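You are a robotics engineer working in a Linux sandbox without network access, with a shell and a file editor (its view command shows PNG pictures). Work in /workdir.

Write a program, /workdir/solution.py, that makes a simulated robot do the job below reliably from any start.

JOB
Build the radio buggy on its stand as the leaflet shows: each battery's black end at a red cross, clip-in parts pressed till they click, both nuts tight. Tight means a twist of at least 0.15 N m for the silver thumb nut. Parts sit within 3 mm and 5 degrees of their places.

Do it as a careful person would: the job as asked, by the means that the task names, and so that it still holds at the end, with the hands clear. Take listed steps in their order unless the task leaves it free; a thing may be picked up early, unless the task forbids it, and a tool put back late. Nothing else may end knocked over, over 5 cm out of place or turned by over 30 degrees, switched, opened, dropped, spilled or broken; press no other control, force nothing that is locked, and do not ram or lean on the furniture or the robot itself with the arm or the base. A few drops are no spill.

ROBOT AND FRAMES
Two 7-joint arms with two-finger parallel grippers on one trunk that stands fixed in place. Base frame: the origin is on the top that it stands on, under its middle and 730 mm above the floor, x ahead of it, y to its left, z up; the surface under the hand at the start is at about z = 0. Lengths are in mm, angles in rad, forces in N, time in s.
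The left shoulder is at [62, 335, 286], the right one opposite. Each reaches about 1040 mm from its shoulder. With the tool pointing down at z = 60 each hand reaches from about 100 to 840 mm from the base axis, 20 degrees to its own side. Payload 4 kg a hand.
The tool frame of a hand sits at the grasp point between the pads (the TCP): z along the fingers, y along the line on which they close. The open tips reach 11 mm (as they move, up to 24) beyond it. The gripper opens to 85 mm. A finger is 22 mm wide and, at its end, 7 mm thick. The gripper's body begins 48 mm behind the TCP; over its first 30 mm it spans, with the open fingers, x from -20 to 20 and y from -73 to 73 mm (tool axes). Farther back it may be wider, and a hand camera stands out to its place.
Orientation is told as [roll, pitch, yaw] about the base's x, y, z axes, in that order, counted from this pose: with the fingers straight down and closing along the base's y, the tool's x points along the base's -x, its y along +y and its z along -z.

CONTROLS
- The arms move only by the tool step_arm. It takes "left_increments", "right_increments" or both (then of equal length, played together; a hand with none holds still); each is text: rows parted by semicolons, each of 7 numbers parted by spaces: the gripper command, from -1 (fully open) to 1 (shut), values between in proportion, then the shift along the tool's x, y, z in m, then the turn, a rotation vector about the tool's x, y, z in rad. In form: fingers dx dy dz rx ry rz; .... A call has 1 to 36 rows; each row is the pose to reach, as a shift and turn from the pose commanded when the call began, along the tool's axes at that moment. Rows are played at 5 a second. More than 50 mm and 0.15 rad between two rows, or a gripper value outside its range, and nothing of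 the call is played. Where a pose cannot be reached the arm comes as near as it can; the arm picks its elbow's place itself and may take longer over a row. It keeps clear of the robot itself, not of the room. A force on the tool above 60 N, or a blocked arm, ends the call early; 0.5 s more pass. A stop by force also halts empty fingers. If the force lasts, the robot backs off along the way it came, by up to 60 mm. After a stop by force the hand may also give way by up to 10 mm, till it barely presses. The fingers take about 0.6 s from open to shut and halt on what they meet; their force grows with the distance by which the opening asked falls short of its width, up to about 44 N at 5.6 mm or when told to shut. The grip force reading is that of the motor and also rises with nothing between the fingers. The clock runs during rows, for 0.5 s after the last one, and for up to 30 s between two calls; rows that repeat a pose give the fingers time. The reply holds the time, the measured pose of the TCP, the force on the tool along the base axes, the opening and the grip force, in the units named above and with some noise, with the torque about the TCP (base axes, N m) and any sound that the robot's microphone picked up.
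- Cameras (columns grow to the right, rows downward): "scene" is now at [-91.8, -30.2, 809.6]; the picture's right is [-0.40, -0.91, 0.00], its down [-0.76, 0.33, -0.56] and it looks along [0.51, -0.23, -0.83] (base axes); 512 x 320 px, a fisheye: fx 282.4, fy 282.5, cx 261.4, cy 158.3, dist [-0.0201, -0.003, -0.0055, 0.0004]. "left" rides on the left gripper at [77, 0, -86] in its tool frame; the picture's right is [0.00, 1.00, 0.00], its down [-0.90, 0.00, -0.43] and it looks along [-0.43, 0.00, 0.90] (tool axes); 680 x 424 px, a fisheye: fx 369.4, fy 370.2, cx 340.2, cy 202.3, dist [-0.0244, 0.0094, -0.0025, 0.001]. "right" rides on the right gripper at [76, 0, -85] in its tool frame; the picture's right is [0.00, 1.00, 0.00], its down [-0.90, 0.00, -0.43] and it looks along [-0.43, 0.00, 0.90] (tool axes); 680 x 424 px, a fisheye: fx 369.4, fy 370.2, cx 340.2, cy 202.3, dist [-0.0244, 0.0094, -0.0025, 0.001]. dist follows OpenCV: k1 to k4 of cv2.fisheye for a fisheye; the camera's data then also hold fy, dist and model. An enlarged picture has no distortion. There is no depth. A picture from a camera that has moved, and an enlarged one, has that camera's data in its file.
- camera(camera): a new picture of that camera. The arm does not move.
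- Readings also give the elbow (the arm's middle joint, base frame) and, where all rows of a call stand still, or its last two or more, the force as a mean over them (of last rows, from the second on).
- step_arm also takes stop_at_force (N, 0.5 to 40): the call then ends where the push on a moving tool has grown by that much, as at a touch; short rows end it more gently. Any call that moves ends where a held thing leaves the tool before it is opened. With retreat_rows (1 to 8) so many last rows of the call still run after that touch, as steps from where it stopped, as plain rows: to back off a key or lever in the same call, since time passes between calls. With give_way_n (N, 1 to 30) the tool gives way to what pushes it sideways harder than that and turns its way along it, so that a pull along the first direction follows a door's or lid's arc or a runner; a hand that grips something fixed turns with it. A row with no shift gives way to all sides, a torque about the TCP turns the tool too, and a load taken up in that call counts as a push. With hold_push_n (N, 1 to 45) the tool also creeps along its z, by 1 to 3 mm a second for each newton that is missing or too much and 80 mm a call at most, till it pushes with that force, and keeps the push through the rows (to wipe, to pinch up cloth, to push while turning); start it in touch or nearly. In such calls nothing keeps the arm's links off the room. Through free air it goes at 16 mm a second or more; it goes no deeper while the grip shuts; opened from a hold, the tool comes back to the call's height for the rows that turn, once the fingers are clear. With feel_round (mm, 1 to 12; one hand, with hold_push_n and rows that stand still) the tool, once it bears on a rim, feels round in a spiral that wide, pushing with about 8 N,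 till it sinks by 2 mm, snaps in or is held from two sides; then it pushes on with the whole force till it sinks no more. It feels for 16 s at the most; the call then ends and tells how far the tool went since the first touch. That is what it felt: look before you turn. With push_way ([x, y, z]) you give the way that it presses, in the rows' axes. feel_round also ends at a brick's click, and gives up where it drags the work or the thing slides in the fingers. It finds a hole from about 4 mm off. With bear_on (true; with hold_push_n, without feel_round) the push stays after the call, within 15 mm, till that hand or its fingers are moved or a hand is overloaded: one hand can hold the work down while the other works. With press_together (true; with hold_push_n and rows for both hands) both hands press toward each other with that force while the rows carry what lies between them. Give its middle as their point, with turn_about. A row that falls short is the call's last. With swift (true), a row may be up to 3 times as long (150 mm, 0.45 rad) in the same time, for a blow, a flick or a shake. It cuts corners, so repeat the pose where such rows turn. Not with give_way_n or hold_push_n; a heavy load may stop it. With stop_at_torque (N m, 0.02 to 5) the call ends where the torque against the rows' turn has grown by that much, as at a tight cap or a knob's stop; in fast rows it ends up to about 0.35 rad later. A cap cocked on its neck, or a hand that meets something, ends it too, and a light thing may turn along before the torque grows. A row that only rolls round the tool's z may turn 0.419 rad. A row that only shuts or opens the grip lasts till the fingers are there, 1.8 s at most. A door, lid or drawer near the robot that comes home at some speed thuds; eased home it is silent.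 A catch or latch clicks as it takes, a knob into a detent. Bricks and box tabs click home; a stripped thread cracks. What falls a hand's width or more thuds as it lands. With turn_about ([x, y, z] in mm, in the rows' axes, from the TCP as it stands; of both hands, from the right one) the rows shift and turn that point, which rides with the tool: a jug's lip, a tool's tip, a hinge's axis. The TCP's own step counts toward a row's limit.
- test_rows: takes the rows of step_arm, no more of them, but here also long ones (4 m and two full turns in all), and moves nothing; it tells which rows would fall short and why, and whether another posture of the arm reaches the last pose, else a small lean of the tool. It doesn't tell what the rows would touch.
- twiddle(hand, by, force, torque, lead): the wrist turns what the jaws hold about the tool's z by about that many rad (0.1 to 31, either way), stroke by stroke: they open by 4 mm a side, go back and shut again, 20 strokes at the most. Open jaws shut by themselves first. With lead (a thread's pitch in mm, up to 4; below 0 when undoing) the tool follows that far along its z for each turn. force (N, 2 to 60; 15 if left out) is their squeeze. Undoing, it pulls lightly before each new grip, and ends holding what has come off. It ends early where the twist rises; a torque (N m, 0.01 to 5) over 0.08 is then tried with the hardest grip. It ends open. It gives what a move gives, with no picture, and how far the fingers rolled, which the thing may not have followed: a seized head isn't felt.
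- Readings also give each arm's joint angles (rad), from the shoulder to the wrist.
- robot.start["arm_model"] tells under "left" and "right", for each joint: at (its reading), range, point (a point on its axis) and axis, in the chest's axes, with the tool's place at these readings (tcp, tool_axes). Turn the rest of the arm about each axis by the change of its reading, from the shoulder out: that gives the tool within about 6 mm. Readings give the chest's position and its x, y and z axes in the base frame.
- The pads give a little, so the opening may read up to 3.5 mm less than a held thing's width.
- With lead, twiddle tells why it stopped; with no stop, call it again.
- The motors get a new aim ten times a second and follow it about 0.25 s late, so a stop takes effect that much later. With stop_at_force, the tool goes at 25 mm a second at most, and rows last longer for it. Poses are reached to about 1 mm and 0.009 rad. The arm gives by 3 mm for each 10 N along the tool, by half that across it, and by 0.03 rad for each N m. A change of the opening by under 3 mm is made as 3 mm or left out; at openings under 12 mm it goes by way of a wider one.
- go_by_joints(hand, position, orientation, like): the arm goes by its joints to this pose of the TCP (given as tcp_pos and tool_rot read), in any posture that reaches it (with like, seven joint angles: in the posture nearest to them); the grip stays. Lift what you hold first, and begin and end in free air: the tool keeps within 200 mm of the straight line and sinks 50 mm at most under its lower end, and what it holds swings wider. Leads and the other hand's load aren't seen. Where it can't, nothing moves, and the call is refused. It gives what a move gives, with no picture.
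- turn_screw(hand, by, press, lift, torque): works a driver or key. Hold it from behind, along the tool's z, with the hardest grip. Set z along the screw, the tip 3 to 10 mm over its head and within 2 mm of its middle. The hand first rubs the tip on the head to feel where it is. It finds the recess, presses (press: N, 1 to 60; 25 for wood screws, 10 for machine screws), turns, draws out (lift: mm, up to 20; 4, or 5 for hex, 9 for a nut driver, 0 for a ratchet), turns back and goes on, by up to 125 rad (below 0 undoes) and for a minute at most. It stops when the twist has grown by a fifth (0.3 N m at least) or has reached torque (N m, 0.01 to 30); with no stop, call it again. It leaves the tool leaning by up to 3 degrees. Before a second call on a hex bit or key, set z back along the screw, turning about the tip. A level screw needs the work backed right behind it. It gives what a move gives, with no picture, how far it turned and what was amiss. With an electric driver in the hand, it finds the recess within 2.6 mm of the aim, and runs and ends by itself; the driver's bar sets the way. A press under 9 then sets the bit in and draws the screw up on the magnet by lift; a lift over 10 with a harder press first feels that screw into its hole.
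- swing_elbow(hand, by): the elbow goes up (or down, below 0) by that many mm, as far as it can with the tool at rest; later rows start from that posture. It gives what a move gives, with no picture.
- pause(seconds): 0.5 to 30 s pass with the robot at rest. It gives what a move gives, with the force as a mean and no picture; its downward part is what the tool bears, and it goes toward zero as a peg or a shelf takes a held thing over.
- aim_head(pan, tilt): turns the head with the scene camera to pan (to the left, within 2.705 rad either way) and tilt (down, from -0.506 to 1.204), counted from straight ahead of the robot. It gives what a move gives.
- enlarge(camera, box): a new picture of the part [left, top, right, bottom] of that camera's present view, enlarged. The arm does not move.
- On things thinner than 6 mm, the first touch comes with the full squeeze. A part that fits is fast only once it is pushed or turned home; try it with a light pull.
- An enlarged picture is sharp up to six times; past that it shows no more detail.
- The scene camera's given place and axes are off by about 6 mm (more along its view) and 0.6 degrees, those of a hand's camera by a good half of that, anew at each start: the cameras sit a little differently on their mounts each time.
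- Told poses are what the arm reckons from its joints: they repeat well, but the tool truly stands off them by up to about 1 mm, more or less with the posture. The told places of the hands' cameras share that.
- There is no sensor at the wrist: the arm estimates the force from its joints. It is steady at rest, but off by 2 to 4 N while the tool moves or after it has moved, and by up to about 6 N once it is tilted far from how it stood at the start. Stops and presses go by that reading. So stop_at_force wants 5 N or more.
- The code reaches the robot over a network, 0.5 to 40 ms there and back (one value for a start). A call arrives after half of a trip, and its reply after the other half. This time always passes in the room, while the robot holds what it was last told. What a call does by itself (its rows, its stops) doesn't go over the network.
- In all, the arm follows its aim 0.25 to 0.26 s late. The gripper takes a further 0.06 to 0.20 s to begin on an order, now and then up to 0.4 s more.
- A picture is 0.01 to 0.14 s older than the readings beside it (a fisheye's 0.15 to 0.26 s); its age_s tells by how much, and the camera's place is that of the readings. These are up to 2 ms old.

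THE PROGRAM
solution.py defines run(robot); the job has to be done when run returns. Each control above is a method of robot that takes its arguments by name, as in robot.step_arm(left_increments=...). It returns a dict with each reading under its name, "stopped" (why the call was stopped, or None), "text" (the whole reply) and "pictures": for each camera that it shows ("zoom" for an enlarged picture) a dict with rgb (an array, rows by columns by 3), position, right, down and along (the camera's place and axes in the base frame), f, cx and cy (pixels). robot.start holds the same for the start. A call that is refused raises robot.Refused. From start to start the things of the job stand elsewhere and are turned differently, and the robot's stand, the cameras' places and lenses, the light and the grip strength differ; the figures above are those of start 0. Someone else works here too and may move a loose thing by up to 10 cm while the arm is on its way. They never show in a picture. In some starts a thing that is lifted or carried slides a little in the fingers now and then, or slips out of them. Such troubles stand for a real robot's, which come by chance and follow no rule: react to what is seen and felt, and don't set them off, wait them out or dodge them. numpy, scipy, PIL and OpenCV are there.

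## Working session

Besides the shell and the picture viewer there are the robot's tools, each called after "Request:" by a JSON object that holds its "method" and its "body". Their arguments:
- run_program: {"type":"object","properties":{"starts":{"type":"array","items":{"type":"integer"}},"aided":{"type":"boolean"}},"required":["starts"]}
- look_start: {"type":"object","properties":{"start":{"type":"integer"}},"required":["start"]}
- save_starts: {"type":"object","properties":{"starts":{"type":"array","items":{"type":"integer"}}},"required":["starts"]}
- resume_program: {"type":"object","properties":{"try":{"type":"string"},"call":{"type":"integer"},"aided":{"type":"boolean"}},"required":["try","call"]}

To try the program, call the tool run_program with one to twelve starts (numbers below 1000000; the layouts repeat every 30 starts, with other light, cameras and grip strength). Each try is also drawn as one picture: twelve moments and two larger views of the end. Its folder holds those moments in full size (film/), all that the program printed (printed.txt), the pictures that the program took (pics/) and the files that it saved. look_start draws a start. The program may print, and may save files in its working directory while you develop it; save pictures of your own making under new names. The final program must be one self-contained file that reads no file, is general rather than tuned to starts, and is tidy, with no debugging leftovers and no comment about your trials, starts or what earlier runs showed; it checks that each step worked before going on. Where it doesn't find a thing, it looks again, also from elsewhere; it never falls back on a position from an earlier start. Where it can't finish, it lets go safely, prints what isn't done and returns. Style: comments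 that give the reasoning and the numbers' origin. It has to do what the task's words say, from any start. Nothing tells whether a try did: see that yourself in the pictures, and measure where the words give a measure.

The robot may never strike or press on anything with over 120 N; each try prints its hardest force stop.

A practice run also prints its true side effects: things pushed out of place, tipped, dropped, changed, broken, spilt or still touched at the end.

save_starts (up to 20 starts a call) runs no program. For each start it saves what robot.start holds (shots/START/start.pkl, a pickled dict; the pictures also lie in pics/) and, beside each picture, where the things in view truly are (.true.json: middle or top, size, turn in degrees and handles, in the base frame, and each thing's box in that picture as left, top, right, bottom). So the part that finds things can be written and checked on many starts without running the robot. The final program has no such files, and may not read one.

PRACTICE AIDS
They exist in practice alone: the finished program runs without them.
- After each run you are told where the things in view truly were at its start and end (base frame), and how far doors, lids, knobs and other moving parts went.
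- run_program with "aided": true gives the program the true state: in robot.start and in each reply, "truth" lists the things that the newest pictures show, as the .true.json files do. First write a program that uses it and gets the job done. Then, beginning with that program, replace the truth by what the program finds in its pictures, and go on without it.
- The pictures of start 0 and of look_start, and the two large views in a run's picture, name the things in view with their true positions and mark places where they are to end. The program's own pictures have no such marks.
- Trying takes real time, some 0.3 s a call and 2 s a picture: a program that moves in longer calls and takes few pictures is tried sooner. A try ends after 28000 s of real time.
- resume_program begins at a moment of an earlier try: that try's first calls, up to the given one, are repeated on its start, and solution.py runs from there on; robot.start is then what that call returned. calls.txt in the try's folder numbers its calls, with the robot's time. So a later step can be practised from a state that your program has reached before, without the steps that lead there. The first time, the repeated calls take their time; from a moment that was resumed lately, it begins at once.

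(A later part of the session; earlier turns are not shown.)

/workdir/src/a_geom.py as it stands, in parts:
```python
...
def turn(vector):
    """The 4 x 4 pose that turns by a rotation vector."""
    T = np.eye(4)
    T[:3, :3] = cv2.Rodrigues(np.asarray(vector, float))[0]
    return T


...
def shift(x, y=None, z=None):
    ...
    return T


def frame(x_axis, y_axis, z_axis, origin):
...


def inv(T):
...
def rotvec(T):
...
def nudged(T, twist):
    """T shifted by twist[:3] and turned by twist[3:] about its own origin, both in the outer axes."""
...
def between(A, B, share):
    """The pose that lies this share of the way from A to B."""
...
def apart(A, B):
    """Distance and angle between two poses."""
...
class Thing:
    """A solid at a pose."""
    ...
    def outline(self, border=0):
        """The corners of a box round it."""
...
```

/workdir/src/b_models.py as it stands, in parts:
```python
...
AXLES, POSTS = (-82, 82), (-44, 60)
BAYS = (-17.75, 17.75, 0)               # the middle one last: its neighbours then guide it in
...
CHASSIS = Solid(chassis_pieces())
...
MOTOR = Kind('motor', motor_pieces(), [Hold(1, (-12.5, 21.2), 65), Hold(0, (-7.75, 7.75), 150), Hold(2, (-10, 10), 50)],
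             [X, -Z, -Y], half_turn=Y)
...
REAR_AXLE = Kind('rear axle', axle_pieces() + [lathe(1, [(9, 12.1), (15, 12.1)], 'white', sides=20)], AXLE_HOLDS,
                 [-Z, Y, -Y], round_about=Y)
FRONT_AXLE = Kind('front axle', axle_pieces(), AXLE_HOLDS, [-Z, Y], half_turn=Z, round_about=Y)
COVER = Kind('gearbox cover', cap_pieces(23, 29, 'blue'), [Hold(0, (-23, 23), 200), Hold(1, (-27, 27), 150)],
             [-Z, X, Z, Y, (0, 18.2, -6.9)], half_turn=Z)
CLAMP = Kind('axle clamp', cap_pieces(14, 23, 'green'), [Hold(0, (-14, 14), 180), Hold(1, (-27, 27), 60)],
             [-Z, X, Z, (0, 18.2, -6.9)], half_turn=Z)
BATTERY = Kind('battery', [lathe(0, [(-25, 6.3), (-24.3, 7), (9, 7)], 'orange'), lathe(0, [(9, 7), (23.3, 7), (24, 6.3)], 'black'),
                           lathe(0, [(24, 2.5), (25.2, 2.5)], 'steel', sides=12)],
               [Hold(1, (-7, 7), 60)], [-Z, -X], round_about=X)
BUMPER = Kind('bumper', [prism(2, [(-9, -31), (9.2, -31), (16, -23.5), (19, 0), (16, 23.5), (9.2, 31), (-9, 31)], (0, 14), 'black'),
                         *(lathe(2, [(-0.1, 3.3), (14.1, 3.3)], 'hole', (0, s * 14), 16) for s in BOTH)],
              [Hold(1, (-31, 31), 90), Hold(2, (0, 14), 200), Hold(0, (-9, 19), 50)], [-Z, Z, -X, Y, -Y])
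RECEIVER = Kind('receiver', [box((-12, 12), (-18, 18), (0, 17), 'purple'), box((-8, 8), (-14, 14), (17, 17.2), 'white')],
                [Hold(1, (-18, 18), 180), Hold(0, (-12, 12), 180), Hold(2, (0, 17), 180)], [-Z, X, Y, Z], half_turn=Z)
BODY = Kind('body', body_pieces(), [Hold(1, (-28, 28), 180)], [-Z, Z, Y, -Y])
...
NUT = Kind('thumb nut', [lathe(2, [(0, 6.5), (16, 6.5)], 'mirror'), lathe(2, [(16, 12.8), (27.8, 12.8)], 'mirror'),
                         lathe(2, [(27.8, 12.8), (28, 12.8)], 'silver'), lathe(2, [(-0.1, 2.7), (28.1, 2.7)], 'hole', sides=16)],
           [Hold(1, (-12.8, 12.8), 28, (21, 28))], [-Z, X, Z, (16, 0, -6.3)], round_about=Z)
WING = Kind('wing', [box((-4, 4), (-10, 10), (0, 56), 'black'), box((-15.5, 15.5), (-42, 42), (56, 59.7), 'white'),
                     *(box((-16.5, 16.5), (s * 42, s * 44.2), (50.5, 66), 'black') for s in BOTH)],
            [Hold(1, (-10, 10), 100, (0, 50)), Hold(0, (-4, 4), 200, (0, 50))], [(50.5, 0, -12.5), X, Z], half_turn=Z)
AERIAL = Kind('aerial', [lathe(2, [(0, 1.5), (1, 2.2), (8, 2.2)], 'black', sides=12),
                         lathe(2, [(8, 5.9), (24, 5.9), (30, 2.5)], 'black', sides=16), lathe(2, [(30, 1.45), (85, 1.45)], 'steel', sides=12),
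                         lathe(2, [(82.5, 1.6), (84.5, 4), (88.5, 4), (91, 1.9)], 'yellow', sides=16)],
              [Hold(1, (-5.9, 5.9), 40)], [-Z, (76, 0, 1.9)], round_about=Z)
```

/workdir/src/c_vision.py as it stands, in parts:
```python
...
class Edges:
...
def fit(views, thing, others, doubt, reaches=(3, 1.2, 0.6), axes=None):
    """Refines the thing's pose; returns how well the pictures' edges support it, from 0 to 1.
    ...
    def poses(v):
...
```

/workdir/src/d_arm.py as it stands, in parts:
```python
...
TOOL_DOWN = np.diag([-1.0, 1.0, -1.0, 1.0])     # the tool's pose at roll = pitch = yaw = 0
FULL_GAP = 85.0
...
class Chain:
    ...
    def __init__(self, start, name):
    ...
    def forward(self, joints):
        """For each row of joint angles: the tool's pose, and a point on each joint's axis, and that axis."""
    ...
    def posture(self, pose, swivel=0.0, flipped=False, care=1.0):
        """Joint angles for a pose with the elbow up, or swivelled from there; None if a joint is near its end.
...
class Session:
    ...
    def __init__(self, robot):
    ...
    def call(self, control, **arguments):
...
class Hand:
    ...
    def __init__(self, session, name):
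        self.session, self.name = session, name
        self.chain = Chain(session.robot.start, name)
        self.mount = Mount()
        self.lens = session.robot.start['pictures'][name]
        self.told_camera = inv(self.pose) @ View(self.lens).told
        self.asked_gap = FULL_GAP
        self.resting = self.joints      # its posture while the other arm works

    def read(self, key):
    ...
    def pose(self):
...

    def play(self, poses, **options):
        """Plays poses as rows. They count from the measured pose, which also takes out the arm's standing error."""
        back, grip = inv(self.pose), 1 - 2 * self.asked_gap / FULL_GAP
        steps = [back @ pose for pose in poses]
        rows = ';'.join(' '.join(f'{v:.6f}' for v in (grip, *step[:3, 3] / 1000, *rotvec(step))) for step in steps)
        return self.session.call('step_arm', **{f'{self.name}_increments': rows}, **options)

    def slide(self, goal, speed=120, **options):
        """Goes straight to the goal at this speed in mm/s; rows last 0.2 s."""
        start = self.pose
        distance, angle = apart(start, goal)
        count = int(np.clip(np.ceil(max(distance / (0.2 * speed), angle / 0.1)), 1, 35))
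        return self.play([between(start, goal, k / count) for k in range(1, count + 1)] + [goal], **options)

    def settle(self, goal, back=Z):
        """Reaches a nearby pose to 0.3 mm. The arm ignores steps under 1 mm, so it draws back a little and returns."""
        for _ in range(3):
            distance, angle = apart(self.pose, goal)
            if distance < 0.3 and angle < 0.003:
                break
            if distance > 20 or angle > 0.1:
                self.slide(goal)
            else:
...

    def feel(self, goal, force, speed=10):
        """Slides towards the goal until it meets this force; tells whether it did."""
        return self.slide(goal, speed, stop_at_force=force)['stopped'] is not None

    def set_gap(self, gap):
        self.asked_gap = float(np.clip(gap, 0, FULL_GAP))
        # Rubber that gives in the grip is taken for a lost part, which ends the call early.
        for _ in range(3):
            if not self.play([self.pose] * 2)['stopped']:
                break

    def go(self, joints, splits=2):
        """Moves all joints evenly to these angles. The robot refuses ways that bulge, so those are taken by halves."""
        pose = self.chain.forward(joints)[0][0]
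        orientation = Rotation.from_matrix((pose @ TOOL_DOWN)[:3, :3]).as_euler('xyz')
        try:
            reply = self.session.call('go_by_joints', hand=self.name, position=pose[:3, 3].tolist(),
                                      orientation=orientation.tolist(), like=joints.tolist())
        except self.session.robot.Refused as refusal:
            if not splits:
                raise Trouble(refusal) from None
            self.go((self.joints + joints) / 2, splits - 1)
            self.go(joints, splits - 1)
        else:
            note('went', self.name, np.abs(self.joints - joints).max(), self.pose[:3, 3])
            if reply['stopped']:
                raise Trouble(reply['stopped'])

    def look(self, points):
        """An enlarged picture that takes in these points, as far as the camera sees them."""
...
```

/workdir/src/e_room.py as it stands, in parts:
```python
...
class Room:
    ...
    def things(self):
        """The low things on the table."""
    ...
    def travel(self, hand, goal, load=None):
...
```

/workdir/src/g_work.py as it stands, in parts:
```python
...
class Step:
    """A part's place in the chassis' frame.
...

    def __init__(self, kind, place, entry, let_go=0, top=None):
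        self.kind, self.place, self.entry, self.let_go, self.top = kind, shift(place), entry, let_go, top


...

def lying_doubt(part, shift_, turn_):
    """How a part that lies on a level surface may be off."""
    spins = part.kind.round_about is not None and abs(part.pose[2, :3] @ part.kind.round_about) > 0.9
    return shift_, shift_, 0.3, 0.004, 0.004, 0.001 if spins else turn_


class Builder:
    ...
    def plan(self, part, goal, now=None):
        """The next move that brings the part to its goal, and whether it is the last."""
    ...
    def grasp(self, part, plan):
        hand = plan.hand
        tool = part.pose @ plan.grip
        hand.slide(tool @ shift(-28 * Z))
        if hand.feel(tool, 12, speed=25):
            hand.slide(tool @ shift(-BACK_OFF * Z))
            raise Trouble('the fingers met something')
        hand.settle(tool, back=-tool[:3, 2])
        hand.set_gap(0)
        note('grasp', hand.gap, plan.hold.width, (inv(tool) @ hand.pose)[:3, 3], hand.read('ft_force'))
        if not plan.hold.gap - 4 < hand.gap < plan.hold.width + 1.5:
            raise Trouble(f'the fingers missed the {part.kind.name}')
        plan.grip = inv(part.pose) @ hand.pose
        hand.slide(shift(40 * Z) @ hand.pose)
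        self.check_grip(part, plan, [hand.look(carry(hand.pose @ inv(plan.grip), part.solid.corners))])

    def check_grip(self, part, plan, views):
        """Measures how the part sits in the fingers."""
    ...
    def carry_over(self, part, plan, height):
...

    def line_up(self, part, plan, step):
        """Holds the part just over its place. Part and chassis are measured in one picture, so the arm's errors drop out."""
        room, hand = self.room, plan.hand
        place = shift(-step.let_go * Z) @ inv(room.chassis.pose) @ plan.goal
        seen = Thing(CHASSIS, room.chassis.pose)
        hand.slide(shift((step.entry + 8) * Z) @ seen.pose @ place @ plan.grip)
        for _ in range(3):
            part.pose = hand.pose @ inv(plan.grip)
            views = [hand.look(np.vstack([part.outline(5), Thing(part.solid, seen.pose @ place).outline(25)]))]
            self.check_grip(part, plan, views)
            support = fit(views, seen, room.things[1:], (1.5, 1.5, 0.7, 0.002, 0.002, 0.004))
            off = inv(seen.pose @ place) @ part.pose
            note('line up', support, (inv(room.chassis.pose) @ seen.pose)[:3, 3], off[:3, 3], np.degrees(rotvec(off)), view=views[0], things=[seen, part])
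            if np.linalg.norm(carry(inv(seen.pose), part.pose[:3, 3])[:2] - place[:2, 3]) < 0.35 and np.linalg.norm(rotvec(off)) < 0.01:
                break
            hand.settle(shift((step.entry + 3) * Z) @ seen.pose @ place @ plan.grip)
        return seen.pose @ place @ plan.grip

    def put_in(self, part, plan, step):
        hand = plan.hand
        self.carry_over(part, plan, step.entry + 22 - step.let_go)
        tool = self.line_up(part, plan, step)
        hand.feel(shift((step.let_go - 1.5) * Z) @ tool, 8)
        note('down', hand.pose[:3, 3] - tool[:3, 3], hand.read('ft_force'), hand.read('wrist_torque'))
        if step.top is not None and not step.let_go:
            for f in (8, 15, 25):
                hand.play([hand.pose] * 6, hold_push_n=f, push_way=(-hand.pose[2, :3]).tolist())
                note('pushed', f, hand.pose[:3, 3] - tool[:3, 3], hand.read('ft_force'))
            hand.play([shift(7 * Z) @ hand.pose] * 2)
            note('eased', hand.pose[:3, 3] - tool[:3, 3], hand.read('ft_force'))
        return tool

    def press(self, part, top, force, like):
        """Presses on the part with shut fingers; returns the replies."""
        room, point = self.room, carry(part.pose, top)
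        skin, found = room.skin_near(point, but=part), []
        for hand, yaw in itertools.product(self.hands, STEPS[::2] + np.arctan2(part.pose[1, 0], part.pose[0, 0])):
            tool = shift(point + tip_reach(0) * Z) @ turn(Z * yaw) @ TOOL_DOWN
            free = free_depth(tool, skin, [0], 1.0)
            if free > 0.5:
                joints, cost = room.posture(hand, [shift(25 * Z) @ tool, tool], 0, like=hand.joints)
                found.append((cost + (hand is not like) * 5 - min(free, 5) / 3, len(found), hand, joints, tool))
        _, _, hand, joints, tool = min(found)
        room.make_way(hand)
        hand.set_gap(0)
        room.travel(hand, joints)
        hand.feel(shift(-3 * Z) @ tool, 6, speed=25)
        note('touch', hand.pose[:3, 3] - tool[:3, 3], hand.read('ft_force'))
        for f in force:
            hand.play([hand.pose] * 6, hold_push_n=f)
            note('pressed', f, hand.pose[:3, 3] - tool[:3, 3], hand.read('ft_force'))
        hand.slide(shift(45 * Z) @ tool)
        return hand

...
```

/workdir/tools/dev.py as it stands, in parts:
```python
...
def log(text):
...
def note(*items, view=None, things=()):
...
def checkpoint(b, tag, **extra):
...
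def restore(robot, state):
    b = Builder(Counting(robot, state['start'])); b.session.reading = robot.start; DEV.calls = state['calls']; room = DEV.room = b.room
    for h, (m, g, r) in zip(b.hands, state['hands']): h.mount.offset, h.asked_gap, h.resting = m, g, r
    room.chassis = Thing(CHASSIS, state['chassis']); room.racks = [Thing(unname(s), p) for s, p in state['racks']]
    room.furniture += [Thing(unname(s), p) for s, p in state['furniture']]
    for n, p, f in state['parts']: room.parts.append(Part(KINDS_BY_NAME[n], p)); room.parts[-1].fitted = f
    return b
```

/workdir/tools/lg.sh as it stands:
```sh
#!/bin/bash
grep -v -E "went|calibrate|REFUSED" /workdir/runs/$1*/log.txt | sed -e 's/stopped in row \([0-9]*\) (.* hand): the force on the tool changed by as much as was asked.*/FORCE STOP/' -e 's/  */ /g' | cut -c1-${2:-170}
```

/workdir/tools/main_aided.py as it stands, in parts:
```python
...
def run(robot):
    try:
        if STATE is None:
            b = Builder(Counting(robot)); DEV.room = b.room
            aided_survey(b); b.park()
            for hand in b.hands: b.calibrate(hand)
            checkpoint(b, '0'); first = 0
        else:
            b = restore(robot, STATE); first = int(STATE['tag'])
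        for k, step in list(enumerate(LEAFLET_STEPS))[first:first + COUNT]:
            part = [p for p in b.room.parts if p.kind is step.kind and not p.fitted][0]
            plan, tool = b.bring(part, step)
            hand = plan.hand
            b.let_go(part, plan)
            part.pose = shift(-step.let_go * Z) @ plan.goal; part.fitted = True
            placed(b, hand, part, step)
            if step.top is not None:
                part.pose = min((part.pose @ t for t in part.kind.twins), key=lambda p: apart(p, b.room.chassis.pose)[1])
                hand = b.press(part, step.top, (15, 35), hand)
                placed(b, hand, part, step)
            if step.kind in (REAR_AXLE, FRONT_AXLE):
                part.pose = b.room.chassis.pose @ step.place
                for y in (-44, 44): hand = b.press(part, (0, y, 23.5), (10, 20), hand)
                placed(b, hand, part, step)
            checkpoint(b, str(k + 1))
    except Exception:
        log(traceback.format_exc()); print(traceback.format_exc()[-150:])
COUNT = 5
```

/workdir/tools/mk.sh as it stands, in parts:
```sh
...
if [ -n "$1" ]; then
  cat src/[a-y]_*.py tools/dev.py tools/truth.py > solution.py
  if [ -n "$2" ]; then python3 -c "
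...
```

```bash
cd /workdir && tools/lg.sh 017
```

```text
 93 0.0 plan rear axle right 1.52 True 0.00 0.00
 97 198.2 look rear axle 0.75 [-0.8 0.18 0.23] [0.04 0.19 0.04]
 97 198.2 approach 0.85 0.00 17.29
 103 206.6 grasp 31.60 47.00 [ 0.29 -0.22 -0.89] [ 1.2 -2.5 -0.2]
 105 207.7 in hand 0.80 [-2.06 -0.13 0.5 ] [-0.08 -1.15 0.05]
 109 212.8 in hand 0.81 [ 0.51 0.14 -0.83] [ 0.11 0.32 -0.29]
 109 212.8 line up 0.71 [-0.69 -0.13 1.39] [ 0.55 0.14 18.02] [-0.34 -0.02 -0.03]
 113 216.4 in hand 0.78 [ 0.03 -0.03 0.01] [-0.07 -0.19 -0. ]
 113 216.4 line up 0.77 [-0.69 -0.02 0.94] [ 0.07 -0.6 13.3 ] [ 0.27 -0.07 0.08]
 117 220.0 in hand 0.82 [-0.15 -0.02 0.09] [-0.02 -0.3 0.01]
 117 220.0 line up 0.78 [-0.39 0.38 0.73] [-0.18 -0.72 12.75] [ 0.09 -0.21 0.23]
 121 225.7 down [ 0.53 0.02 -0.42] [ 1.6 -1.1 0.5] [0.06 0.26 0.03]
 124 228.6 placed 0.79 [0.43 0.47 0.29] [ 1.16 0.31 -0.2 ]
 128 234.2 <step_arm> FORCE STOP
 128 234.2 touch [-1.06 -0.14 -0.27] [-0.5 0. 1.1]
 129 235.9 pressed 10 [-1.26 0.16 -4.67] [-2.4 -2.8 7.1]
 130 237.7 pressed 20 [ -6.76 0.36 -12.17] [-12.9 -1.6 14.2]
 135 244.5 <step_arm> FORCE STOP
 135 244.5 touch [ 0.04 0.45 -0.67] [ 0.1 -1.4 1.3]
 136 246.2 pressed 10 [ 2.64 1.05 -5.17] [ 2. -2.1 5.1]
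 137 248.0 pressed 20 [ 2.94 0.75 -14.17] [-0.1 -4.6 21. ]
 139 249.3 placed 0.42 [-0.08 1.53 -1.74] [-0.4 -0.57 0.59]
CHECKPOINT 2 call 140 cpu 5
 140 250.6 plan gearbox cover left 0.64 True 0.00 0.00
 144 261.9 look gearbox cover 0.92 [-0.16 0.42 0.45] [-0.11 0.2 -0.22]
 144 261.9 approach 0.76 0.01 12.76
 150 270.3 grasp 46.00 46 [-0.41 0.5 0.15] [-0.9 1.7 0.5]
 152 271.4 in hand 0.95 [-0.13 0.83 0.56] [ 0.15 -0.22 -0.2 ]
 156 282.0 in hand 0.94 [ 0.5 0.06 -0.66] [-0.53 1.13 -0.42]
 156 282.0 line up 0.73 [-1.47 0.82 0.02] [ 1.26 -1.63 34.07] [-1.1 0.27 0.63]
 160 285.7 in hand 0.94 [-0.16 0.07 -0. ] [-0.37 0.07 0.13]
 160 285.7 line up 0.76 [-1.24 0.14 -0.07] [-1.04 0.86 27.82] [-0.12 0.62 -0.22]
 164 289.3 in hand 0.93 [ 0.05 0.03 -0.08] [-0.24 -0.01 -0.08]
 164 289.3 line up 0.74 [-1.02 0.12 -0.16] [-0.55 0.17 28.17] [-0.15 0.22 -0.12]
 168 294.4 <step_arm> FORCE STOP
 168 294.4 down [ 0.51 -0.25 25.73] [-1.1 1.1 1.9] [-0.15 -0.11 -0.1 ]
 169 296.1 pushed 8 [ 1.31 -0.55 23.93] [-0.8 0.5 6. ]
 170 297.9 pushed 15 [ 0.71 -1.25 20.03] [-0.9 2.3 12.2]
 171 299.6 pushed 25 [ 1.01 -1.65 3.23] [ 0.6 -1.9 9.4]
 172 300.5 eased [0.51 0.25 4.73] [1.9 1.1 1.7]
 175 303.4 placed 0.53 [ 0.36 -0.06 4.36] [ 3.2 -1.3 -1.41]
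 178 307.8 <step_arm> FORCE STOP
 178 307.8 touch [-0.38 -0.8 7.03] [-0.3 1.3 1.4]
 179 309.5 pressed 15 [-1.08 -0.6 5.43] [-4.4 2.1 13.8]
 180 311.2 pressed 35 [-2.18 -1.2 3.93] [-7.2 8.1 34.8]
 182 312.4 placed 0.52 [-1.04 -2. 5.11] [5.46 0.75 1.41]
CHECKPOINT 3 call 183 cpu 8
 183 313.6 plan front axle right 1.59 True 0.00 0.00
 187 327.8 look front axle 0.74 [-0.51 0.09 0.2 ] [-0.06 0.22 0.34]
 187 327.8 approach 0.54 0.01 17.28
 193 336.2 grasp 31.60 47.00 [-0.21 -0.19 -0.4 ] [ 0. -0.7 1. ]
 195 337.3 in hand 0.79 [-1.37 -0.12 0.44] [0.05 0.05 0.06]
 200 349.5 in hand 0.81 [ 0.26 0.02 -0.23] [ 0.05 0.49 -0.05]
 200 349.5 line up 0.66 [-0.05 -0.55 0.09] [-0.03 -0.79 15.14] [-0.52 0.24 -0.14]
 204 353.1 in hand 0.80 [ 0.5 0.05 -1.4 ] [ 0.07 -0.57 0.02]
 204 353.1 line up 0.66 [-0.18 -0.22 0.22] [ 0.08 -0.8 11.24] [ 0.49 -0.25 -0.13]
 208 356.7 in hand 0.77 [-0.1 -0.01 0.27] [-0.14 0.15 -0. ]
 208 356.7 line up 0.67 [ 0.07 -0.37 0.26] [ 0.82 -0.69 9.24] [ 0.23 0.41 -0.11]
 212 362.1 <step_arm> FORCE STOP
 212 362.1 down [0.24 0.22 1.88] [-0.2 0.5 -0.7] [-0.1 -0.04 -0.04]
 215 364.8 placed 0.75 [-0.01 -0.38 0.46] [-1.65 -0.26 0.28]
 219 376.4 touch [ 0.05 -0.44 -1.07] [-0.9 2.8 4.2]
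 220 378.1 pressed 10 [-0.55 -0.34 -4.87] [-2.3 1.7 8.5]
 221 379.8 pressed 20 [ 0.55 -0.64 -25.67] [-1.9 2.7 10.1]
 226 386.1 touch [ 0.25 0.15 -2.57] [0.2 0. 1.6]
 227 387.8 pressed 10 [ 0.05 0.75 -18.67] [-0.2 0.4 2.9]
 228 389.5 pressed 20 [ -0.15 0.05 -49.87] [0.8 2. 0.6]
 230 391.1 placed 0.24 [ 1.19 -0.03 -2.2 ] [-0.22 4.32 0.41]
CHECKPOINT 4 call 231 cpu 13
 231 392.3 plan axle clamp left 0.72 True 0.00 0.00
 238 411.7 look axle clamp 0.87 [-0.15 0.11 0.14] [-0.08 -0.06 -0.19]
 238 411.7 approach 0.31 0.00 8.95
 244 419.6 grasp 28.00 28 [-0.76 0.04 -0.03] [0.5 2.2 0.8]
 246 420.7 in hand 0.90 [-0.37 0.27 0.27] [ 0.1 -0.62 -0.57]
 252 438.7 in hand 0.48 [ 0.88 -0.61 0.52] [-0.23 3.53 -1.14]
 252 438.7 line up 0.76 [-0.82 0.24 -0.42] [ 0.57 1.29 11.28] [-3.53 0.46 1.74]
 256 442.3 in hand 0.43 [ 1.14 -0.5 -1.35] [-0.6 1.13 -0.66]
 256 442.3 line up 0.73 [-0.77 0.14 0.23] [ 0.65 -2.09 9.59] [-1.07 0.62 0.68]
 260 445.9 in hand 0.46 [-0.95 0.43 1.44] [-0.17 -0.74 -0.17]
 260 445.9 line up 0.72 [-0.88 -0.01 0.28] [-0.84 0.46 6.51] [0.4 0.59 0.43]
 264 451.5 down [ 0.9 -1.5 1.72] [ 6.2 -1.3 11.1] [-0.22 0.57 0.21]
 265 453.2 pushed 8 [ 2. -0.9 1.12] [ 7.4 -1.7 7.8]
 266 455.0 pushed 15 [ 2.3 -1.9 -3.28] [ 6.8 -0.8 12.5]
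 267 456.7 pushed 25 [ 3. -1.9 -4.68] [ 4.4 3.1 24. ]
 268 457.6 eased [ 2.9 -1.9 -4.58] [ 5.9 -1.2 14.4]
 271 461.1 placed 0.27 [ 1.48 0.78 -1.47] [0.49 0.46 0.65]
 275 465.9 <step_arm> FORCE STOP
 275 465.9 touch [ 3.75 -2. 25.93] [-0.1 -0.1 0.2]
 276 467.7 pressed 15 [ 6.75 -2.4 10.33] [3.8 0.3 6.7]
 277 469.4 pressed 35 [10.95 -4.4 -6.07] [ 4.9 7.6 29.7]
 279 470.7 placed 0.44 [ 0.5 1.49 -7.91] [1.23 0.06 4.07]
CHECKPOINT 5 call 280 cpu 18
 280 472.0 plan battery left 0.05 True 0.00 0.00
 284 480.7 look battery 0.92 [-0.57 0.34 -0.69] [-0.09 -0.19 -0.03]
 284 480.7 approach 1.02 0.00 2.46
 290 488.4 grasp 14.00 14 [ 0.08 0.17 -0.71] [ 0.6 -1.5 1.1]
 292 489.5 in hand 0.86 [-0.4 0.62 -0.11] [-0.06 -0.12 0.09]
 297 496.0 in hand 0.84 [-0.1 0.04 0.19] [-0.05 -0.08 -0.17]
 297 496.0 line up 0.84 [-0.71 0.04 0.36] [ 0.83 -0.68 18.91] [0. 0.09 0.2 ]
 301 499.6 in hand 0.83 [-0.14 0.04 0.2 ] [-0.05 -0.06 -0.14]
 301 499.6 line up 0.83 [-0.7 0.19 0.51] [ 0.38 -0.79 14.45] [-0.03 -0.38 -0.14]
 305 503.2 in hand 0.86 [ 0.15 -0. -0.17] [-0.05 0.1 -0.03]
 305 503.2 line up 0.83 [-0.49 0.65 0.6 ] [-0.47 -0.65 14.92] [-0.06 0.04 -0.08]
 307 506.7 down [-0.21 0.15 3.92] [-0.2 2. 3.5] [-0.18 0.19 0.15]
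 310 509.6 placed 0.94 [-0.4 0.2 3.79] [-0.63 0.48 -0.23]
 314 514.6 <step_arm> heard: snap
 314 514.6 touch [ 1.13 -0.13 0.53] [0.1 1.3 5.6]
 315 516.4 pressed 15 [ 1.33 -0.53 -0.87] [ 0. 2.7 14.6]
 316 518.1 pressed 35 [ 1.33 -0.73 -1.37] [-3.1 9.5 34.6]
 318 519.2 placed 0.93 [ 0.24 -0.22 -0.42] [-1.43 -0.08 0.12]
CHECKPOINT 6 call 319 cpu 20
```

```bash
cd /workdir && cat > tools/probe.py <<'E'
def run(robot):
    b = restore(robot, STATE); hand = b.hands[1]; room = b.room
    rng = np.random.default_rng(0)
    for base in (shift(310, -230, 130) @ turn(Z * 1.57) @ TOOL_DOWN, shift(310, -80, 130) @ turn(Z * 3.0) @ turn(Y * .5) @ TOOL_DOWN):
        room.travel(hand, room.posture(hand, [base], 85)[0])
        for name, tw in (('z3', (0, 0, 3, 0, 0, 0)), ('diag', (2, 2, 3, 0, 0, 0)), ('diag+rot', (2, 2, 3, 0.012, 0.012, 0.012)), ('none', None)):
            E = []
            for k in range(6):
                goal = nudged(base, np.r_[rng.normal(0, .7, 3), rng.normal(0, .006, 3)]); row = []
                for it in range(2):
                    hand.play([goal] * 3 if tw is None else [nudged(goal, np.array(tw))] * 2 + [goal] * 2)
                    row += [*(hand.pose[:3, 3] - goal[:3, 3]), *(1000 * rotvec(hand.pose @ inv(goal)))]
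                if k % 2:
                    goal = shift(-12 * Z) @ goal
                    hand.feel(goal, 8); d = [*(hand.pose[:3, 3] - goal[:3, 3]), *(1000 * rotvec(hand.pose @ inv(goal)))]
                    log('   down %s' % np.array(d)); hand.slide(base)
                E.append(row)
            log('%s rms %s' % (name, np.sqrt(np.mean(np.square(E), 0))))
E
tools/mk.sh tools/probe.py runs/015_start0/state_1.pkl
```

```text
resume at call 93
```

Request:
{"method": "resume_program", "body": {"try": "015_start0", "call": 93}}

```text
start 0: the program ran to its end; ended at 395 s after 147 calls; force stops 0; side effects: none; picture: runs/018_start0/film.png
truly, at the start (base frame, mm): geared rear axle middle [190.0, 74.0, 24.0], turned -95.0 degrees; plain front axle middle [224.0, 175.0, 24.0], turned -74.0 degrees; buggy body middle [208.0, -493.0, 16.0], turned 37.0 degrees; toy motor middle [392.0, 183.0, 8.0], turned -114.0 degrees; gearbox cover middle [401.0, 287.0, 14.0], turned 111.0 degrees; axle clamp middle [540.0, 205.0, 11.0], turned -139.0 degrees; orange battery middle [449.0, 225.0, 7.0], turned -21.0 degrees; orange battery middle [454.0, 120.0, 17.0], turned -178.0 degrees; orange battery middle [368.0, 13.0, 7.0], turned -48.0 degrees; radio receiver middle [221.0, -185.0, 9.0], turned 48.0 degrees; buggy bumper middle [382.0, -263.0, 7.0], turned 176.0 degrees; silver thumb nut middle [364.0, -358.0, 14.0], turned 43.0 degrees; silver thumb nut middle [545.0, -434.0, 14.0], turned -92.0 degrees; buggy aerial middle [450.0, -445.0, 58.0], turned -90.0 degrees; buggy wing middle [509.0, -514.0, 12.0], turned 87.0 degrees; buggy leaflet middle [604.0, -147.0, 133.0], turned -88.0 degrees
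truly, at the end (base frame, mm): geared rear axle middle [190.0, 74.0, 24.0], turned -95.0 degrees; plain front axle middle [224.0, 175.0, 24.0], turned -74.0 degrees; buggy body middle [208.0, -493.0, 16.0], turned 37.0 degrees; toy motor middle [308.0, -84.0, 45.0], turned -90.0 degrees; gearbox cover middle [401.0, 287.0, 14.0], turned 111.0 degrees; axle clamp middle [540.0, 205.0, 11.0], turned -139.0 degrees; orange battery middle [449.0, 225.0, 7.0], turned -21.0 degrees; orange battery middle [454.0, 120.0, 17.0], turned -178.0 degrees; orange battery middle [368.0, 13.0, 7.0], turned -48.0 degrees; radio receiver middle [221.0, -185.0, 9.0], turned 48.0 degrees; buggy bumper middle [382.0, -263.0, 7.0], turned 176.0 degrees; silver thumb nut middle [364.0, -358.0, 14.0], turned 43.0 degrees; silver thumb nut middle [545.0, -434.0, 14.0], turned -92.0 degrees; buggy aerial middle [450.0, -445.0, 58.0], turned -90.0 degrees; buggy wing middle [509.0, -514.0, 12.0], turned 87.0 degrees; buggy chassis middle [310.0, -150.0, 54.0], turned -90.0 degrees
```

```bash
cd /workdir && tools/lg.sh 018
```

```text
 down [ 0.19 0.54 0.49 -2.41 1.74 2.75]
 down [-0.09 -0.53 -0.11 2.81 -3. 1.85]
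 down [-0.09 -0.15 0.31 0.75 -3.29 -6.14]
z3 rms [0.42 0.44 0.34 2.77 3.04 3.44 0.23 0.27 0.33 2.14 5.28 1.84]
 down [-0.34 0.05 -0.19 -0.22 5.24 -0.78]
 down [-0.2 -0.18 -0.1 -1.18 2.1 -4.04]
 down [-0.11 -0.12 -0.44 3.21 1.68 1.88]
diag rms [0.23 0.32 0.55 3.5 5.35 3.14 0.31 0.16 0.46 2.14 3.01 3.09]
 down [ 0.07 0.2 0.27 -1.23 -2.71 0.56]
 down [ 0.5 0.2 0. -2.6 2.48 -2.21]
 down [ 0.02 -0.35 -0.21 -1.31 -0.73 -2.7 ]
diag+rot rms [0.69 0.2 0.23 4.87 2.43 5.31 0.38 0.36 0.25 3.38 2.88 4.18]
 down [-0.19 -0.27 -0.49 3.64 -2.03 1.01]
 down [-0.2 0.12 0.3 3.18 -3.74 0.43]
 down [-0.24 -0.46 -0.54 2.46 -0.22 4.71]
none rms [0.47 0.43 0.33 3.49 3.29 3.9 0.3 0.41 0.41 3.08 2.75 3. ]
 down [ 0.2 -0.06 0.19 1.18 -0.67 -0.05]
 down [-0.43 0.47 0.33 -1.59 -1.25 0.96]
 down [ 0.37 -0.19 0.23 6.52 1.65 -0.79]
z3 rms [0.46 0.42 0.43 2.35 2.6 1.69 0.4 0.24 0.47 2.01 2.89 1.84]
 down [ 0.23 -0.37 0.15 -0.32 2.03 -3.13]
 down [ 0.73 0.09 -0.34 0.56 -0.03 3.66]
 down [-0.3 0.08 0.35 -0.74 1.79 -1.96]
diag rms [0.2 0.46 0.29 2.01 2.97 4.63 0.32 0.38 0.5 3.44 3.05 2.57]
 down [ 0.45 0.23 0.45 -5.57 -0.32 -1.12]
 down [-0.12 -0.07 0.34 -1.4 -0.52 -4.6 ]
 down [-0.13 0.21 -0.27 -0.63 -1.1 -2.08]
diag+rot rms [0.6 0.3 0.48 2.73 1.73 3.81 0.29 0.28 0.45 2.29 1.69 2.74]
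 down [-0.62 -0.24 0.29 -1.02 -1.15 -1.37]
 down [-0.33 -0.53 0.25 3.43 -1.58 -1.79]
 down [ 0.45 0.27 -0.74 -0.12 -1.75 -2.02]
none rms [0.24 0.52 0.42 2.98 3.35 3.91 0.43 0.41 0.27 3.53 3.22 3.8 ]
```

```bash
cd /workdir && cat > tools/probe.py <<'E'
def run(robot):
    b = restore(robot, STATE); hand = b.hands[1]; room = b.room
    rng = np.random.default_rng(0)
    def play(cmd, poses, **o):
        steps = [inv(cmd) @ p for p in poses]
        rows = ';'.join(' '.join(f'{v:.6f}' for v in (-1, *s[:3, 3] / 1000, *rotvec(s))) for s in steps)
        b.session.call('step_arm', right_increments=rows, **o); return poses[-1]
    def err(cmd): return np.r_[hand.pose[:3, 3] - cmd[:3, 3], 1000 * rotvec(hand.pose @ inv(cmd))]
    for base in (shift(310, -230, 130) @ turn(Z * 1.57) @ TOOL_DOWN, shift(310, -80, 130) @ turn(Z * 3.0) @ turn(Y * .5) @ TOOL_DOWN):
        j = room.posture(hand, [base], 85)[0]; room.travel(hand, j); cmd = hand.chain.forward(j)[0][0]
        log('arrive %s' % err(cmd))
        cmd = hand.pose
        for k in range(3):
            goal = nudged(base, np.r_[rng.normal(0, .7, 3), rng.normal(0, .006, 3)])
            cmd = play(cmd, [goal] * 2); log('up   %s %s' % (err(cmd), hand.joints * 1000))
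            for d in (3, 6, 9, 12):
                cmd = play(cmd, [shift(-(d - 1.5) * Z) @ goal, shift(-d * Z) @ goal]); log('   %2d %s %s' % (d, err(cmd), hand.joints * 1000))
E
tools/mk.sh tools/probe.py runs/015_start0/state_1.pkl
```

```text
resume at call 93
```

Request:
{"method": "resume_program", "body": {"try": "015_start0", "call": 93}}

```text
start 0: the program ran to its end; ended at 228 s after 33 calls; force stops 0; side effects: none; picture: runs/019_start0/film.png
truly, at the start (base frame, mm): geared rear axle middle [190.0, 74.0, 24.0], turned -95.0 degrees; plain front axle middle [224.0, 175.0, 24.0], turned -74.0 degrees; buggy body middle [208.0, -493.0, 16.0], turned 37.0 degrees; toy motor middle [392.0, 183.0, 8.0], turned -114.0 degrees; gearbox cover middle [401.0, 287.0, 14.0], turned 111.0 degrees; axle clamp middle [540.0, 205.0, 11.0], turned -139.0 degrees; orange battery middle [449.0, 225.0, 7.0], turned -21.0 degrees; orange battery middle [454.0, 120.0, 17.0], turned -178.0 degrees; orange battery middle [368.0, 13.0, 7.0], turned -48.0 degrees; radio receiver middle [221.0, -185.0, 9.0], turned 48.0 degrees; buggy bumper middle [382.0, -263.0, 7.0], turned 176.0 degrees; silver thumb nut middle [364.0, -358.0, 14.0], turned 43.0 degrees; silver thumb nut middle [545.0, -434.0, 14.0], turned -92.0 degrees; buggy aerial middle [450.0, -445.0, 58.0], turned -90.0 degrees; buggy wing middle [509.0, -514.0, 12.0], turned 87.0 degrees; buggy leaflet middle [604.0, -147.0, 133.0], turned -88.0 degrees
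truly, at the end (base frame, mm): geared rear axle middle [190.0, 74.0, 24.0], turned -95.0 degrees; plain front axle middle [224.0, 175.0, 24.0], turned -74.0 degrees; buggy body middle [208.0, -493.0, 16.0], turned 37.0 degrees; toy motor middle [308.0, -84.0, 45.0], turned -90.0 degrees; gearbox cover middle [401.0, 287.0, 14.0], turned 111.0 degrees; axle clamp middle [540.0, 205.0, 11.0], turned -139.0 degrees; orange battery middle [449.0, 225.0, 7.0], turned -21.0 degrees; orange battery middle [454.0, 120.0, 17.0], turned -178.0 degrees; orange battery middle [368.0, 13.0, 7.0], turned -48.0 degrees; radio receiver middle [221.0, -185.0, 9.0], turned 48.0 degrees; buggy bumper middle [382.0, -263.0, 7.0], turned 176.0 degrees; silver thumb nut middle [364.0, -358.0, 14.0], turned 43.0 degrees; silver thumb nut middle [545.0, -434.0, 14.0], turned -92.0 degrees; buggy aerial middle [450.0, -445.0, 58.0], turned -90.0 degrees; buggy wing middle [509.0, -514.0, 12.0], turned 87.0 degrees; buggy chassis middle [310.0, -150.0, 54.0], turned -90.0 degrees
```

```bash
cd /workdir && tools/lg.sh 019
```

```text
arrive [-0.29 0.27 0.24 2.13 -1.97 3.01]
up [ 0.21 -0.51 -0.35 1.37 1.21 -6.17] [ 377. 211. 7. 2320. -5. 609. -1941.]
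 3 [ 0.61 -0.21 -0.05 1.37 1.21 -5.17] [ 377. 218. 7. 2323. -5. 599. -1941.]
 6 [ 0.61 -0.21 0.15 1.37 1.21 -5.17] [ 379. 227. 7. 2327. -5. 585. -1941.]
 9 [ 0.31 -0.21 0.35 1.37 1.21 -5.17] [ 379. 234. 9. 2332. -7. 572. -1941.]
 12 [ 0.31 -0.01 -0.15 1.37 1.21 -5.17] [ 379. 244. 9. 2337. -7. 559. -1941.]
up [-0.21 -0.26 0.09 0.59 1.74 -3.25] [ 396. 216. 14. 2316. 7. 611. -1962.]
 3 [ 0.59 0.14 -0.61 0.59 1.74 -3.25] [ 394. 227. 14. 2320. 7. 595. -1962.]
 6 [ 0.39 0.14 -0.51 0.59 1.74 -3.25] [ 396. 234. 14. 2323. 5. 585. -1962.]
 9 [ 0.19 0.24 -0.41 0.59 1.74 -3.25] [ 396. 243. 14. 2328. 5. 572. -1962.]
 12 [ 0.69 -0.36 -0.31 0.59 1.74 -4.25] [ 394. 251. 14. 2332. 5. 560. -1960.]
up [ 0.03 -0.75 -0.23 -2.61 1.28 -1.1 ] [ 396. 213. 16. 2325. 5. 606. -1960.]
 3 [ 0.63 -0.45 -0.13 -2.61 1.28 -1.1 ] [ 396. 222. 16. 2327. 5. 595. -1960.]
 6 [ 0.53 -0.75 -0.13 -2.61 1.28 -1.1 ] [ 396. 230. 16. 2332. 5. 581. -1960.]
 9 [ 0.83 -0.45 -0.03 -2.61 1.28 -1.1 ] [ 396. 239. 16. 2335. 5. 569. -1960.]
 12 [ 0.33 -0.65 -0.43 -2.61 1.28 -1.1 ] [ 396. 248. 16. 2340. 5. 555. -1960.]
arrive [-0.25 0.13 -0.32 -3.14 1.53 1.11]
up [ 0.51 -0.43 0.49 3.23 -2.71 -0.37] [ 1196. 349. -9. 2321. 1019. 586. -2244.]
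 3 [ 0.41 -0.13 -0.01 3.23 -2.71 -0.37] [ 1201. 360. -2. 2325. 1035. 576. -2265.]
 6 [ 0.41 -0.33 0.79 3.23 -2.71 1.63] [ 1203. 365. 2. 2327. 1045. 571. -2278.]
 9 [ 0.31 -0.33 0.59 3.23 -2.71 -0.37] [ 1208. 375. 7. 2332. 1061. 562. -2297.]
 12 [ 0.81 0.07 0.89 3.23 -2.71 1.63] [ 1211. 382. 12. 2334. 1075. 557. -2313.]
up [ 0.27 0.33 0.72 1.23 -2.7 1.76] [ 1196. 356. -16. 2309. 1000. 604. -2224.]
 3 [ 0.17 -0.07 1.02 -0.51 -2.46 0.79] [ 1199. 363. -10. 2313. 1012. 599. -2238.]
 6 [ 0.37 -0.17 0.62 -0.51 -2.46 0.79] [ 1203. 374. -5. 2316. 1028. 590. -2257.]
 9 [ 0.57 -0.27 0.12 0.09 -4.57 1.28] [ 1208. 382. 2. 2321. 1044. 579. -2276.]
 12 [ 0.57 -0.07 0.82 0.36 -2.58 1.28] [ 1210. 389. 5. 2323. 1056. 574. -2290.]
up [ 0.21 -0.35 0.81 1.52 1.07 2.26] [ 1185. 347. -17. 2314. 993. 593. -2213.]
 3 [ 0.21 -0.25 1.31 -0.22 1.31 1.3 ] [ 1190. 354. -14. 2316. 1004. 588. -2227.]
 6 [ 0.51 -0.05 0.71 -0.22 1.31 1.3 ] [ 1194. 365. -7. 2320. 1019. 579. -2244.]
 9 [ 0.41 -0.25 0.81 -0.22 1.31 1.3 ] [ 1197. 374. -2. 2323. 1033. 571. -2262.]
 12 [ 0.51 0.15 1.41 -0.22 1.31 1.3 ] [ 1201. 380. 2. 2327. 1045. 564. -2276.]
```

```bash
cd /workdir && python3 - <<'E'
s=open('src/d_arm.py').read()
a=s.index("    def play(self, poses, **options):"); b=s.index("    def feel(self, goal, force, speed=10):")
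s=s[:a]+'''    def play(self, poses, **options):
        """Plays poses as rows, which count from the commanded pose."""
        back, grip = inv(self.aim), 1 - 2 * self.asked_gap / FULL_GAP
        steps = [back @ pose for pose in poses]
        rows = ';'.join(' '.join(f'{v:.6f}' for v in (grip, *step[:3, 3] / 1000, *rotvec(step))) for step in steps)
        reply = self.session.call('step_arm', **{f'{self.name}_increments': rows}, **options)
        # The joints move in steps of 0.1 degrees, so the measured pose scatters by 0.2 mm round the commanded one,
        # which is the better guide. Only where a call has not gone as told is the commanded pose unknown.
        distance, angle = apart(poses[-1], self.pose)
        if distance > 1.5 or angle > 0.02 or reply['stopped']:
            self.aim = self.pose
        else:
            self.aim = shift(0.25 * (self.pose - poses[-1])[:3, 3]) @ poses[-1]
        return reply

    def slide(self, goal, speed=120, **options):
        """Goes straight to the goal at this speed in mm/s; rows last 0.2 s."""
        distance, angle = apart(self.aim, goal)
        count = int(np.clip(np.ceil(max(distance / (0.2 * speed), angle / 0.1)), 1, 35))
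        return self.play([between(self.aim, goal, k / count) for k in range(1, count + 1)] + [goal], **options)

'''+s[b:]
s=s.replace("self.play([self.pose] * 2)","self.play([self.aim] * 2)")
s=s.replace("        self.asked_gap = FULL_GAP\n","        self.aim, self.asked_gap = self.pose, FULL_GAP      # as commanded\n")
s=s.replace('''            note('went', self.name''','''            self.aim = pose if apart(pose, self.pose)[0] < 1.5 else self.pose
            note('went', self.name''')
open('src/d_arm.py','w').write(s)

s=open('src/g_work.py').read()
s=s.replace("        hand.settle(tool, back=-tool[:3, 2])\n","")
a=s.index("    def line_up(self"); b=s.index("    def press(self")
s=s[:a]+'''    def line_up(self, part, plan, step):
        """Holds the part just over its place; returns the tool's pose that seats it.

        Part and chassis are measured in one picture, so the errors of arm and camera drop out.
        """
        room, hand = self.room, plan.hand
        place = shift(-step.let_go * Z) @ inv(room.chassis.pose) @ plan.goal
        seen = Thing(CHASSIS, room.chassis.pose)
        for height in (8, 5, 5):
            hand.slide(shift((step.entry + height) * Z) @ seen.pose @ place @ plan.grip)
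            part.pose = hand.pose @ inv(plan.grip)
            views = [hand.look(np.vstack([part.outline(5), Thing(part.solid, seen.pose @ place).outline(25)]))]
            self.check_grip(part, plan, views)
            seen.pose = room.chassis.pose
            support = fit(views, seen, room.things[1:], (1.5, 1.5, 0.7, 0.002, 0.002, 0.004))
            goal = seen.pose @ place
            off = part.pose[:3, 3] - goal[:3, 3]
            note('line up', support, (inv(room.chassis.pose) @ seen.pose)[:3, 3], off, np.degrees(rotvec(part.pose @ inv(goal))), view=views[0], things=[seen, part])
            if np.linalg.norm(off[:2]) < 2.5 and apart(part.pose, goal)[1] < 0.012 + 0.3 / part.solid.radius:
                break
        # Small turns are not followed well, so the rest of the way is a pure shift.
        return frame(*hand.aim[:3, :3].T, hand.pose[:3, 3] - off)

    def put_in(self, part, plan, step):
        hand = plan.hand
        self.carry_over(part, plan, step.entry + 22 - step.let_go)
        tool = self.line_up(part, plan, step)
        hand.slide(shift((step.entry + 2) * Z) @ tool)
        hand.feel(shift((step.let_go - 1.5) * Z) @ tool, 8)
        note('down', hand.pose[:3, 3] - tool[:3, 3], hand.read('ft_force'), hand.read('wrist_torque'))
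        if step.push:
            for f in step.push:
                hand.play([hand.aim] * 6, hold_push_n=f, push_way=(-hand.pose[2, :3]).tolist())
                note('pushed', f, hand.pose[:3, 3] - tool[:3, 3], hand.read('ft_force'))
            hand.play([shift(0.25 * f * Z) @ hand.aim] * 2)
            note('eased', hand.pose[:3, 3] - tool[:3, 3], hand.read('ft_force'))
        return tool

'''+s[b:]
s=s.replace("hand.play([hand.pose] * 6, hold_push_n=f)","hand.play([hand.aim] * 6, hold_push_n=f)")
a=s.index("    def __init__(self, kind, place, entry"); b=s.index("def lying_doubt")
s=s[:a]+'''    def __init__(self, kind, place, entry, let_go=0, top=None, push=()):
        self.kind, self.place, self.entry, self.let_go, self.top, self.push = kind, shift(place), entry, let_go, top, push


P = (8, 14, 20, 28)
LEAFLET_STEPS = [
    Step(MOTOR, (-66, -6.5, 13), 4, push=P),
    Step(REAR_AXLE, (AXLES[0], 0, 13), 10),
    Step(COVER, (-76, 0, 0), 25, top=(0, 0, 29), push=P),
    Step(FRONT_AXLE, (AXLES[1], 0, 13), 9),
    Step(CLAMP, (AXLES[1], 0, 0), 6, top=(0, 0, 23), push=P),
    *(Step(BATTERY, (-8, y, 7), 12, let_go=3.5 if y else 9.5, top=(0, 0, 7)) for y in BAYS),
    Step(BUMPER, (110, 0, 0), 11, top=(0, 0, 14), push=P),
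    Step(RECEIVER, (38, 0, 0), 5, top=(0, 0, 17), push=P),
    Step(BODY, (0, 0, 32), 16, push=P[:2]),
    *(Step(NUT, (x, 0, 34.5), 14) for x in POSTS),
    Step(AERIAL, (-76, 13, 35.6), 9, push=P),
    Step(WING, (-110.4, 0, 0), 35, top=(0, 0, 59.7), push=P),
]


'''+s[b:]
open('src/g_work.py','w').write(s)
s=open('tools/main_aided.py').read()
a=s.index("            if step.kind in (REAR_AXLE"); b=s.index("            checkpoint(b, str(k + 1))")
s=s[:a]+s[b:]
s=s.replace("COUNT = 5","COUNT = 10")
open('tools/main_aided.py','w').write(s)
s=open('tools/dev.py').read()
s=s.replace("h.mount.offset, h.asked_gap, h.resting = m, g, r","h.mount.offset, h.asked_gap, h.resting = m, g, r; h.aim = h.pose")
open('tools/dev.py','w').write(s)
E
tools/mk.sh tools/main_aided.py runs/015_start0/state_1.pkl
```

```text
resume at call 93
```

Request:
{"method": "resume_program", "body": {"try": "015_start0", "call": 93, "aided": true}}

```text
start 0: the program ran to its end; ended at 642 s after 279 calls; force stops 0; side effects: none; picture: runs/020_start0/film.png
truly, at the start (base frame, mm): geared rear axle middle [190.0, 74.0, 24.0], turned -95.0 degrees; plain front axle middle [224.0, 175.0, 24.0], turned -74.0 degrees; buggy body middle [208.0, -493.0, 16.0], turned 37.0 degrees; toy motor middle [392.0, 183.0, 8.0], turned -114.0 degrees; gearbox cover middle [401.0, 287.0, 14.0], turned 111.0 degrees; axle clamp middle [540.0, 205.0, 11.0], turned -139.0 degrees; orange battery middle [449.0, 225.0, 7.0], turned -21.0 degrees; orange battery middle [454.0, 120.0, 17.0], turned -178.0 degrees; orange battery middle [368.0, 13.0, 7.0], turned -48.0 degrees; radio receiver middle [221.0, -185.0, 9.0], turned 48.0 degrees; buggy bumper middle [382.0, -263.0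, 7.0], turned 176.0 degrees; silver thumb nut middle [364.0, -358.0, 14.0], turned 43.0 degrees; silver thumb nut middle [545.0, -434.0, 14.0], turned -92.0 degrees; buggy aerial middle [450.0, -445.0, 58.0], turned -90.0 degrees; buggy wing middle [509.0, -514.0, 12.0], turned 87.0 degrees; buggy leaflet middle [604.0, -147.0, 133.0], turned -88.0 degrees
truly, at the end (base frame, mm): geared rear axle middle [311.0, -68.0, 45.0], turned -90.0 degrees; plain front axle middle [311.0, -231.0, 45.0], turned 90.0 degrees; buggy body middle [311.0, -157.0, 68.0], turned -90.0 degrees; toy motor middle [308.0, -83.0, 45.0], turned -89.0 degrees; gearbox cover middle [310.0, -73.0, 47.0], turned -90.0 degrees; axle clamp middle [311.0, -231.0, 44.0], turned -90.0 degrees; orange battery middle [293.0, -142.0, 39.0], turned -90.0 degrees; orange battery middle [328.0, -141.0, 39.0], turned -90.0 degrees; orange battery middle [311.0, -142.0, 39.0], turned -89.0 degrees; radio receiver middle [311.0, -187.0, 41.0], turned 90.0 degrees; buggy bumper middle [311.0, -264.0, 39.0], turned -90.0 degrees; silver thumb nut middle [364.0, -358.0, 14.0], turned 43.0 degrees; silver thumb nut middle [545.0, -434.0, 14.0], turned -92.0 degrees; buggy wing middle [509.0, -514.0, 12.0], turned 87.0 degrees; buggy chassis middle [311.0, -149.0, 54.0], turned -90.0 degrees; buggy leaflet middle [604.0, -147.0, 133.0], turned -88.0 degrees
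```

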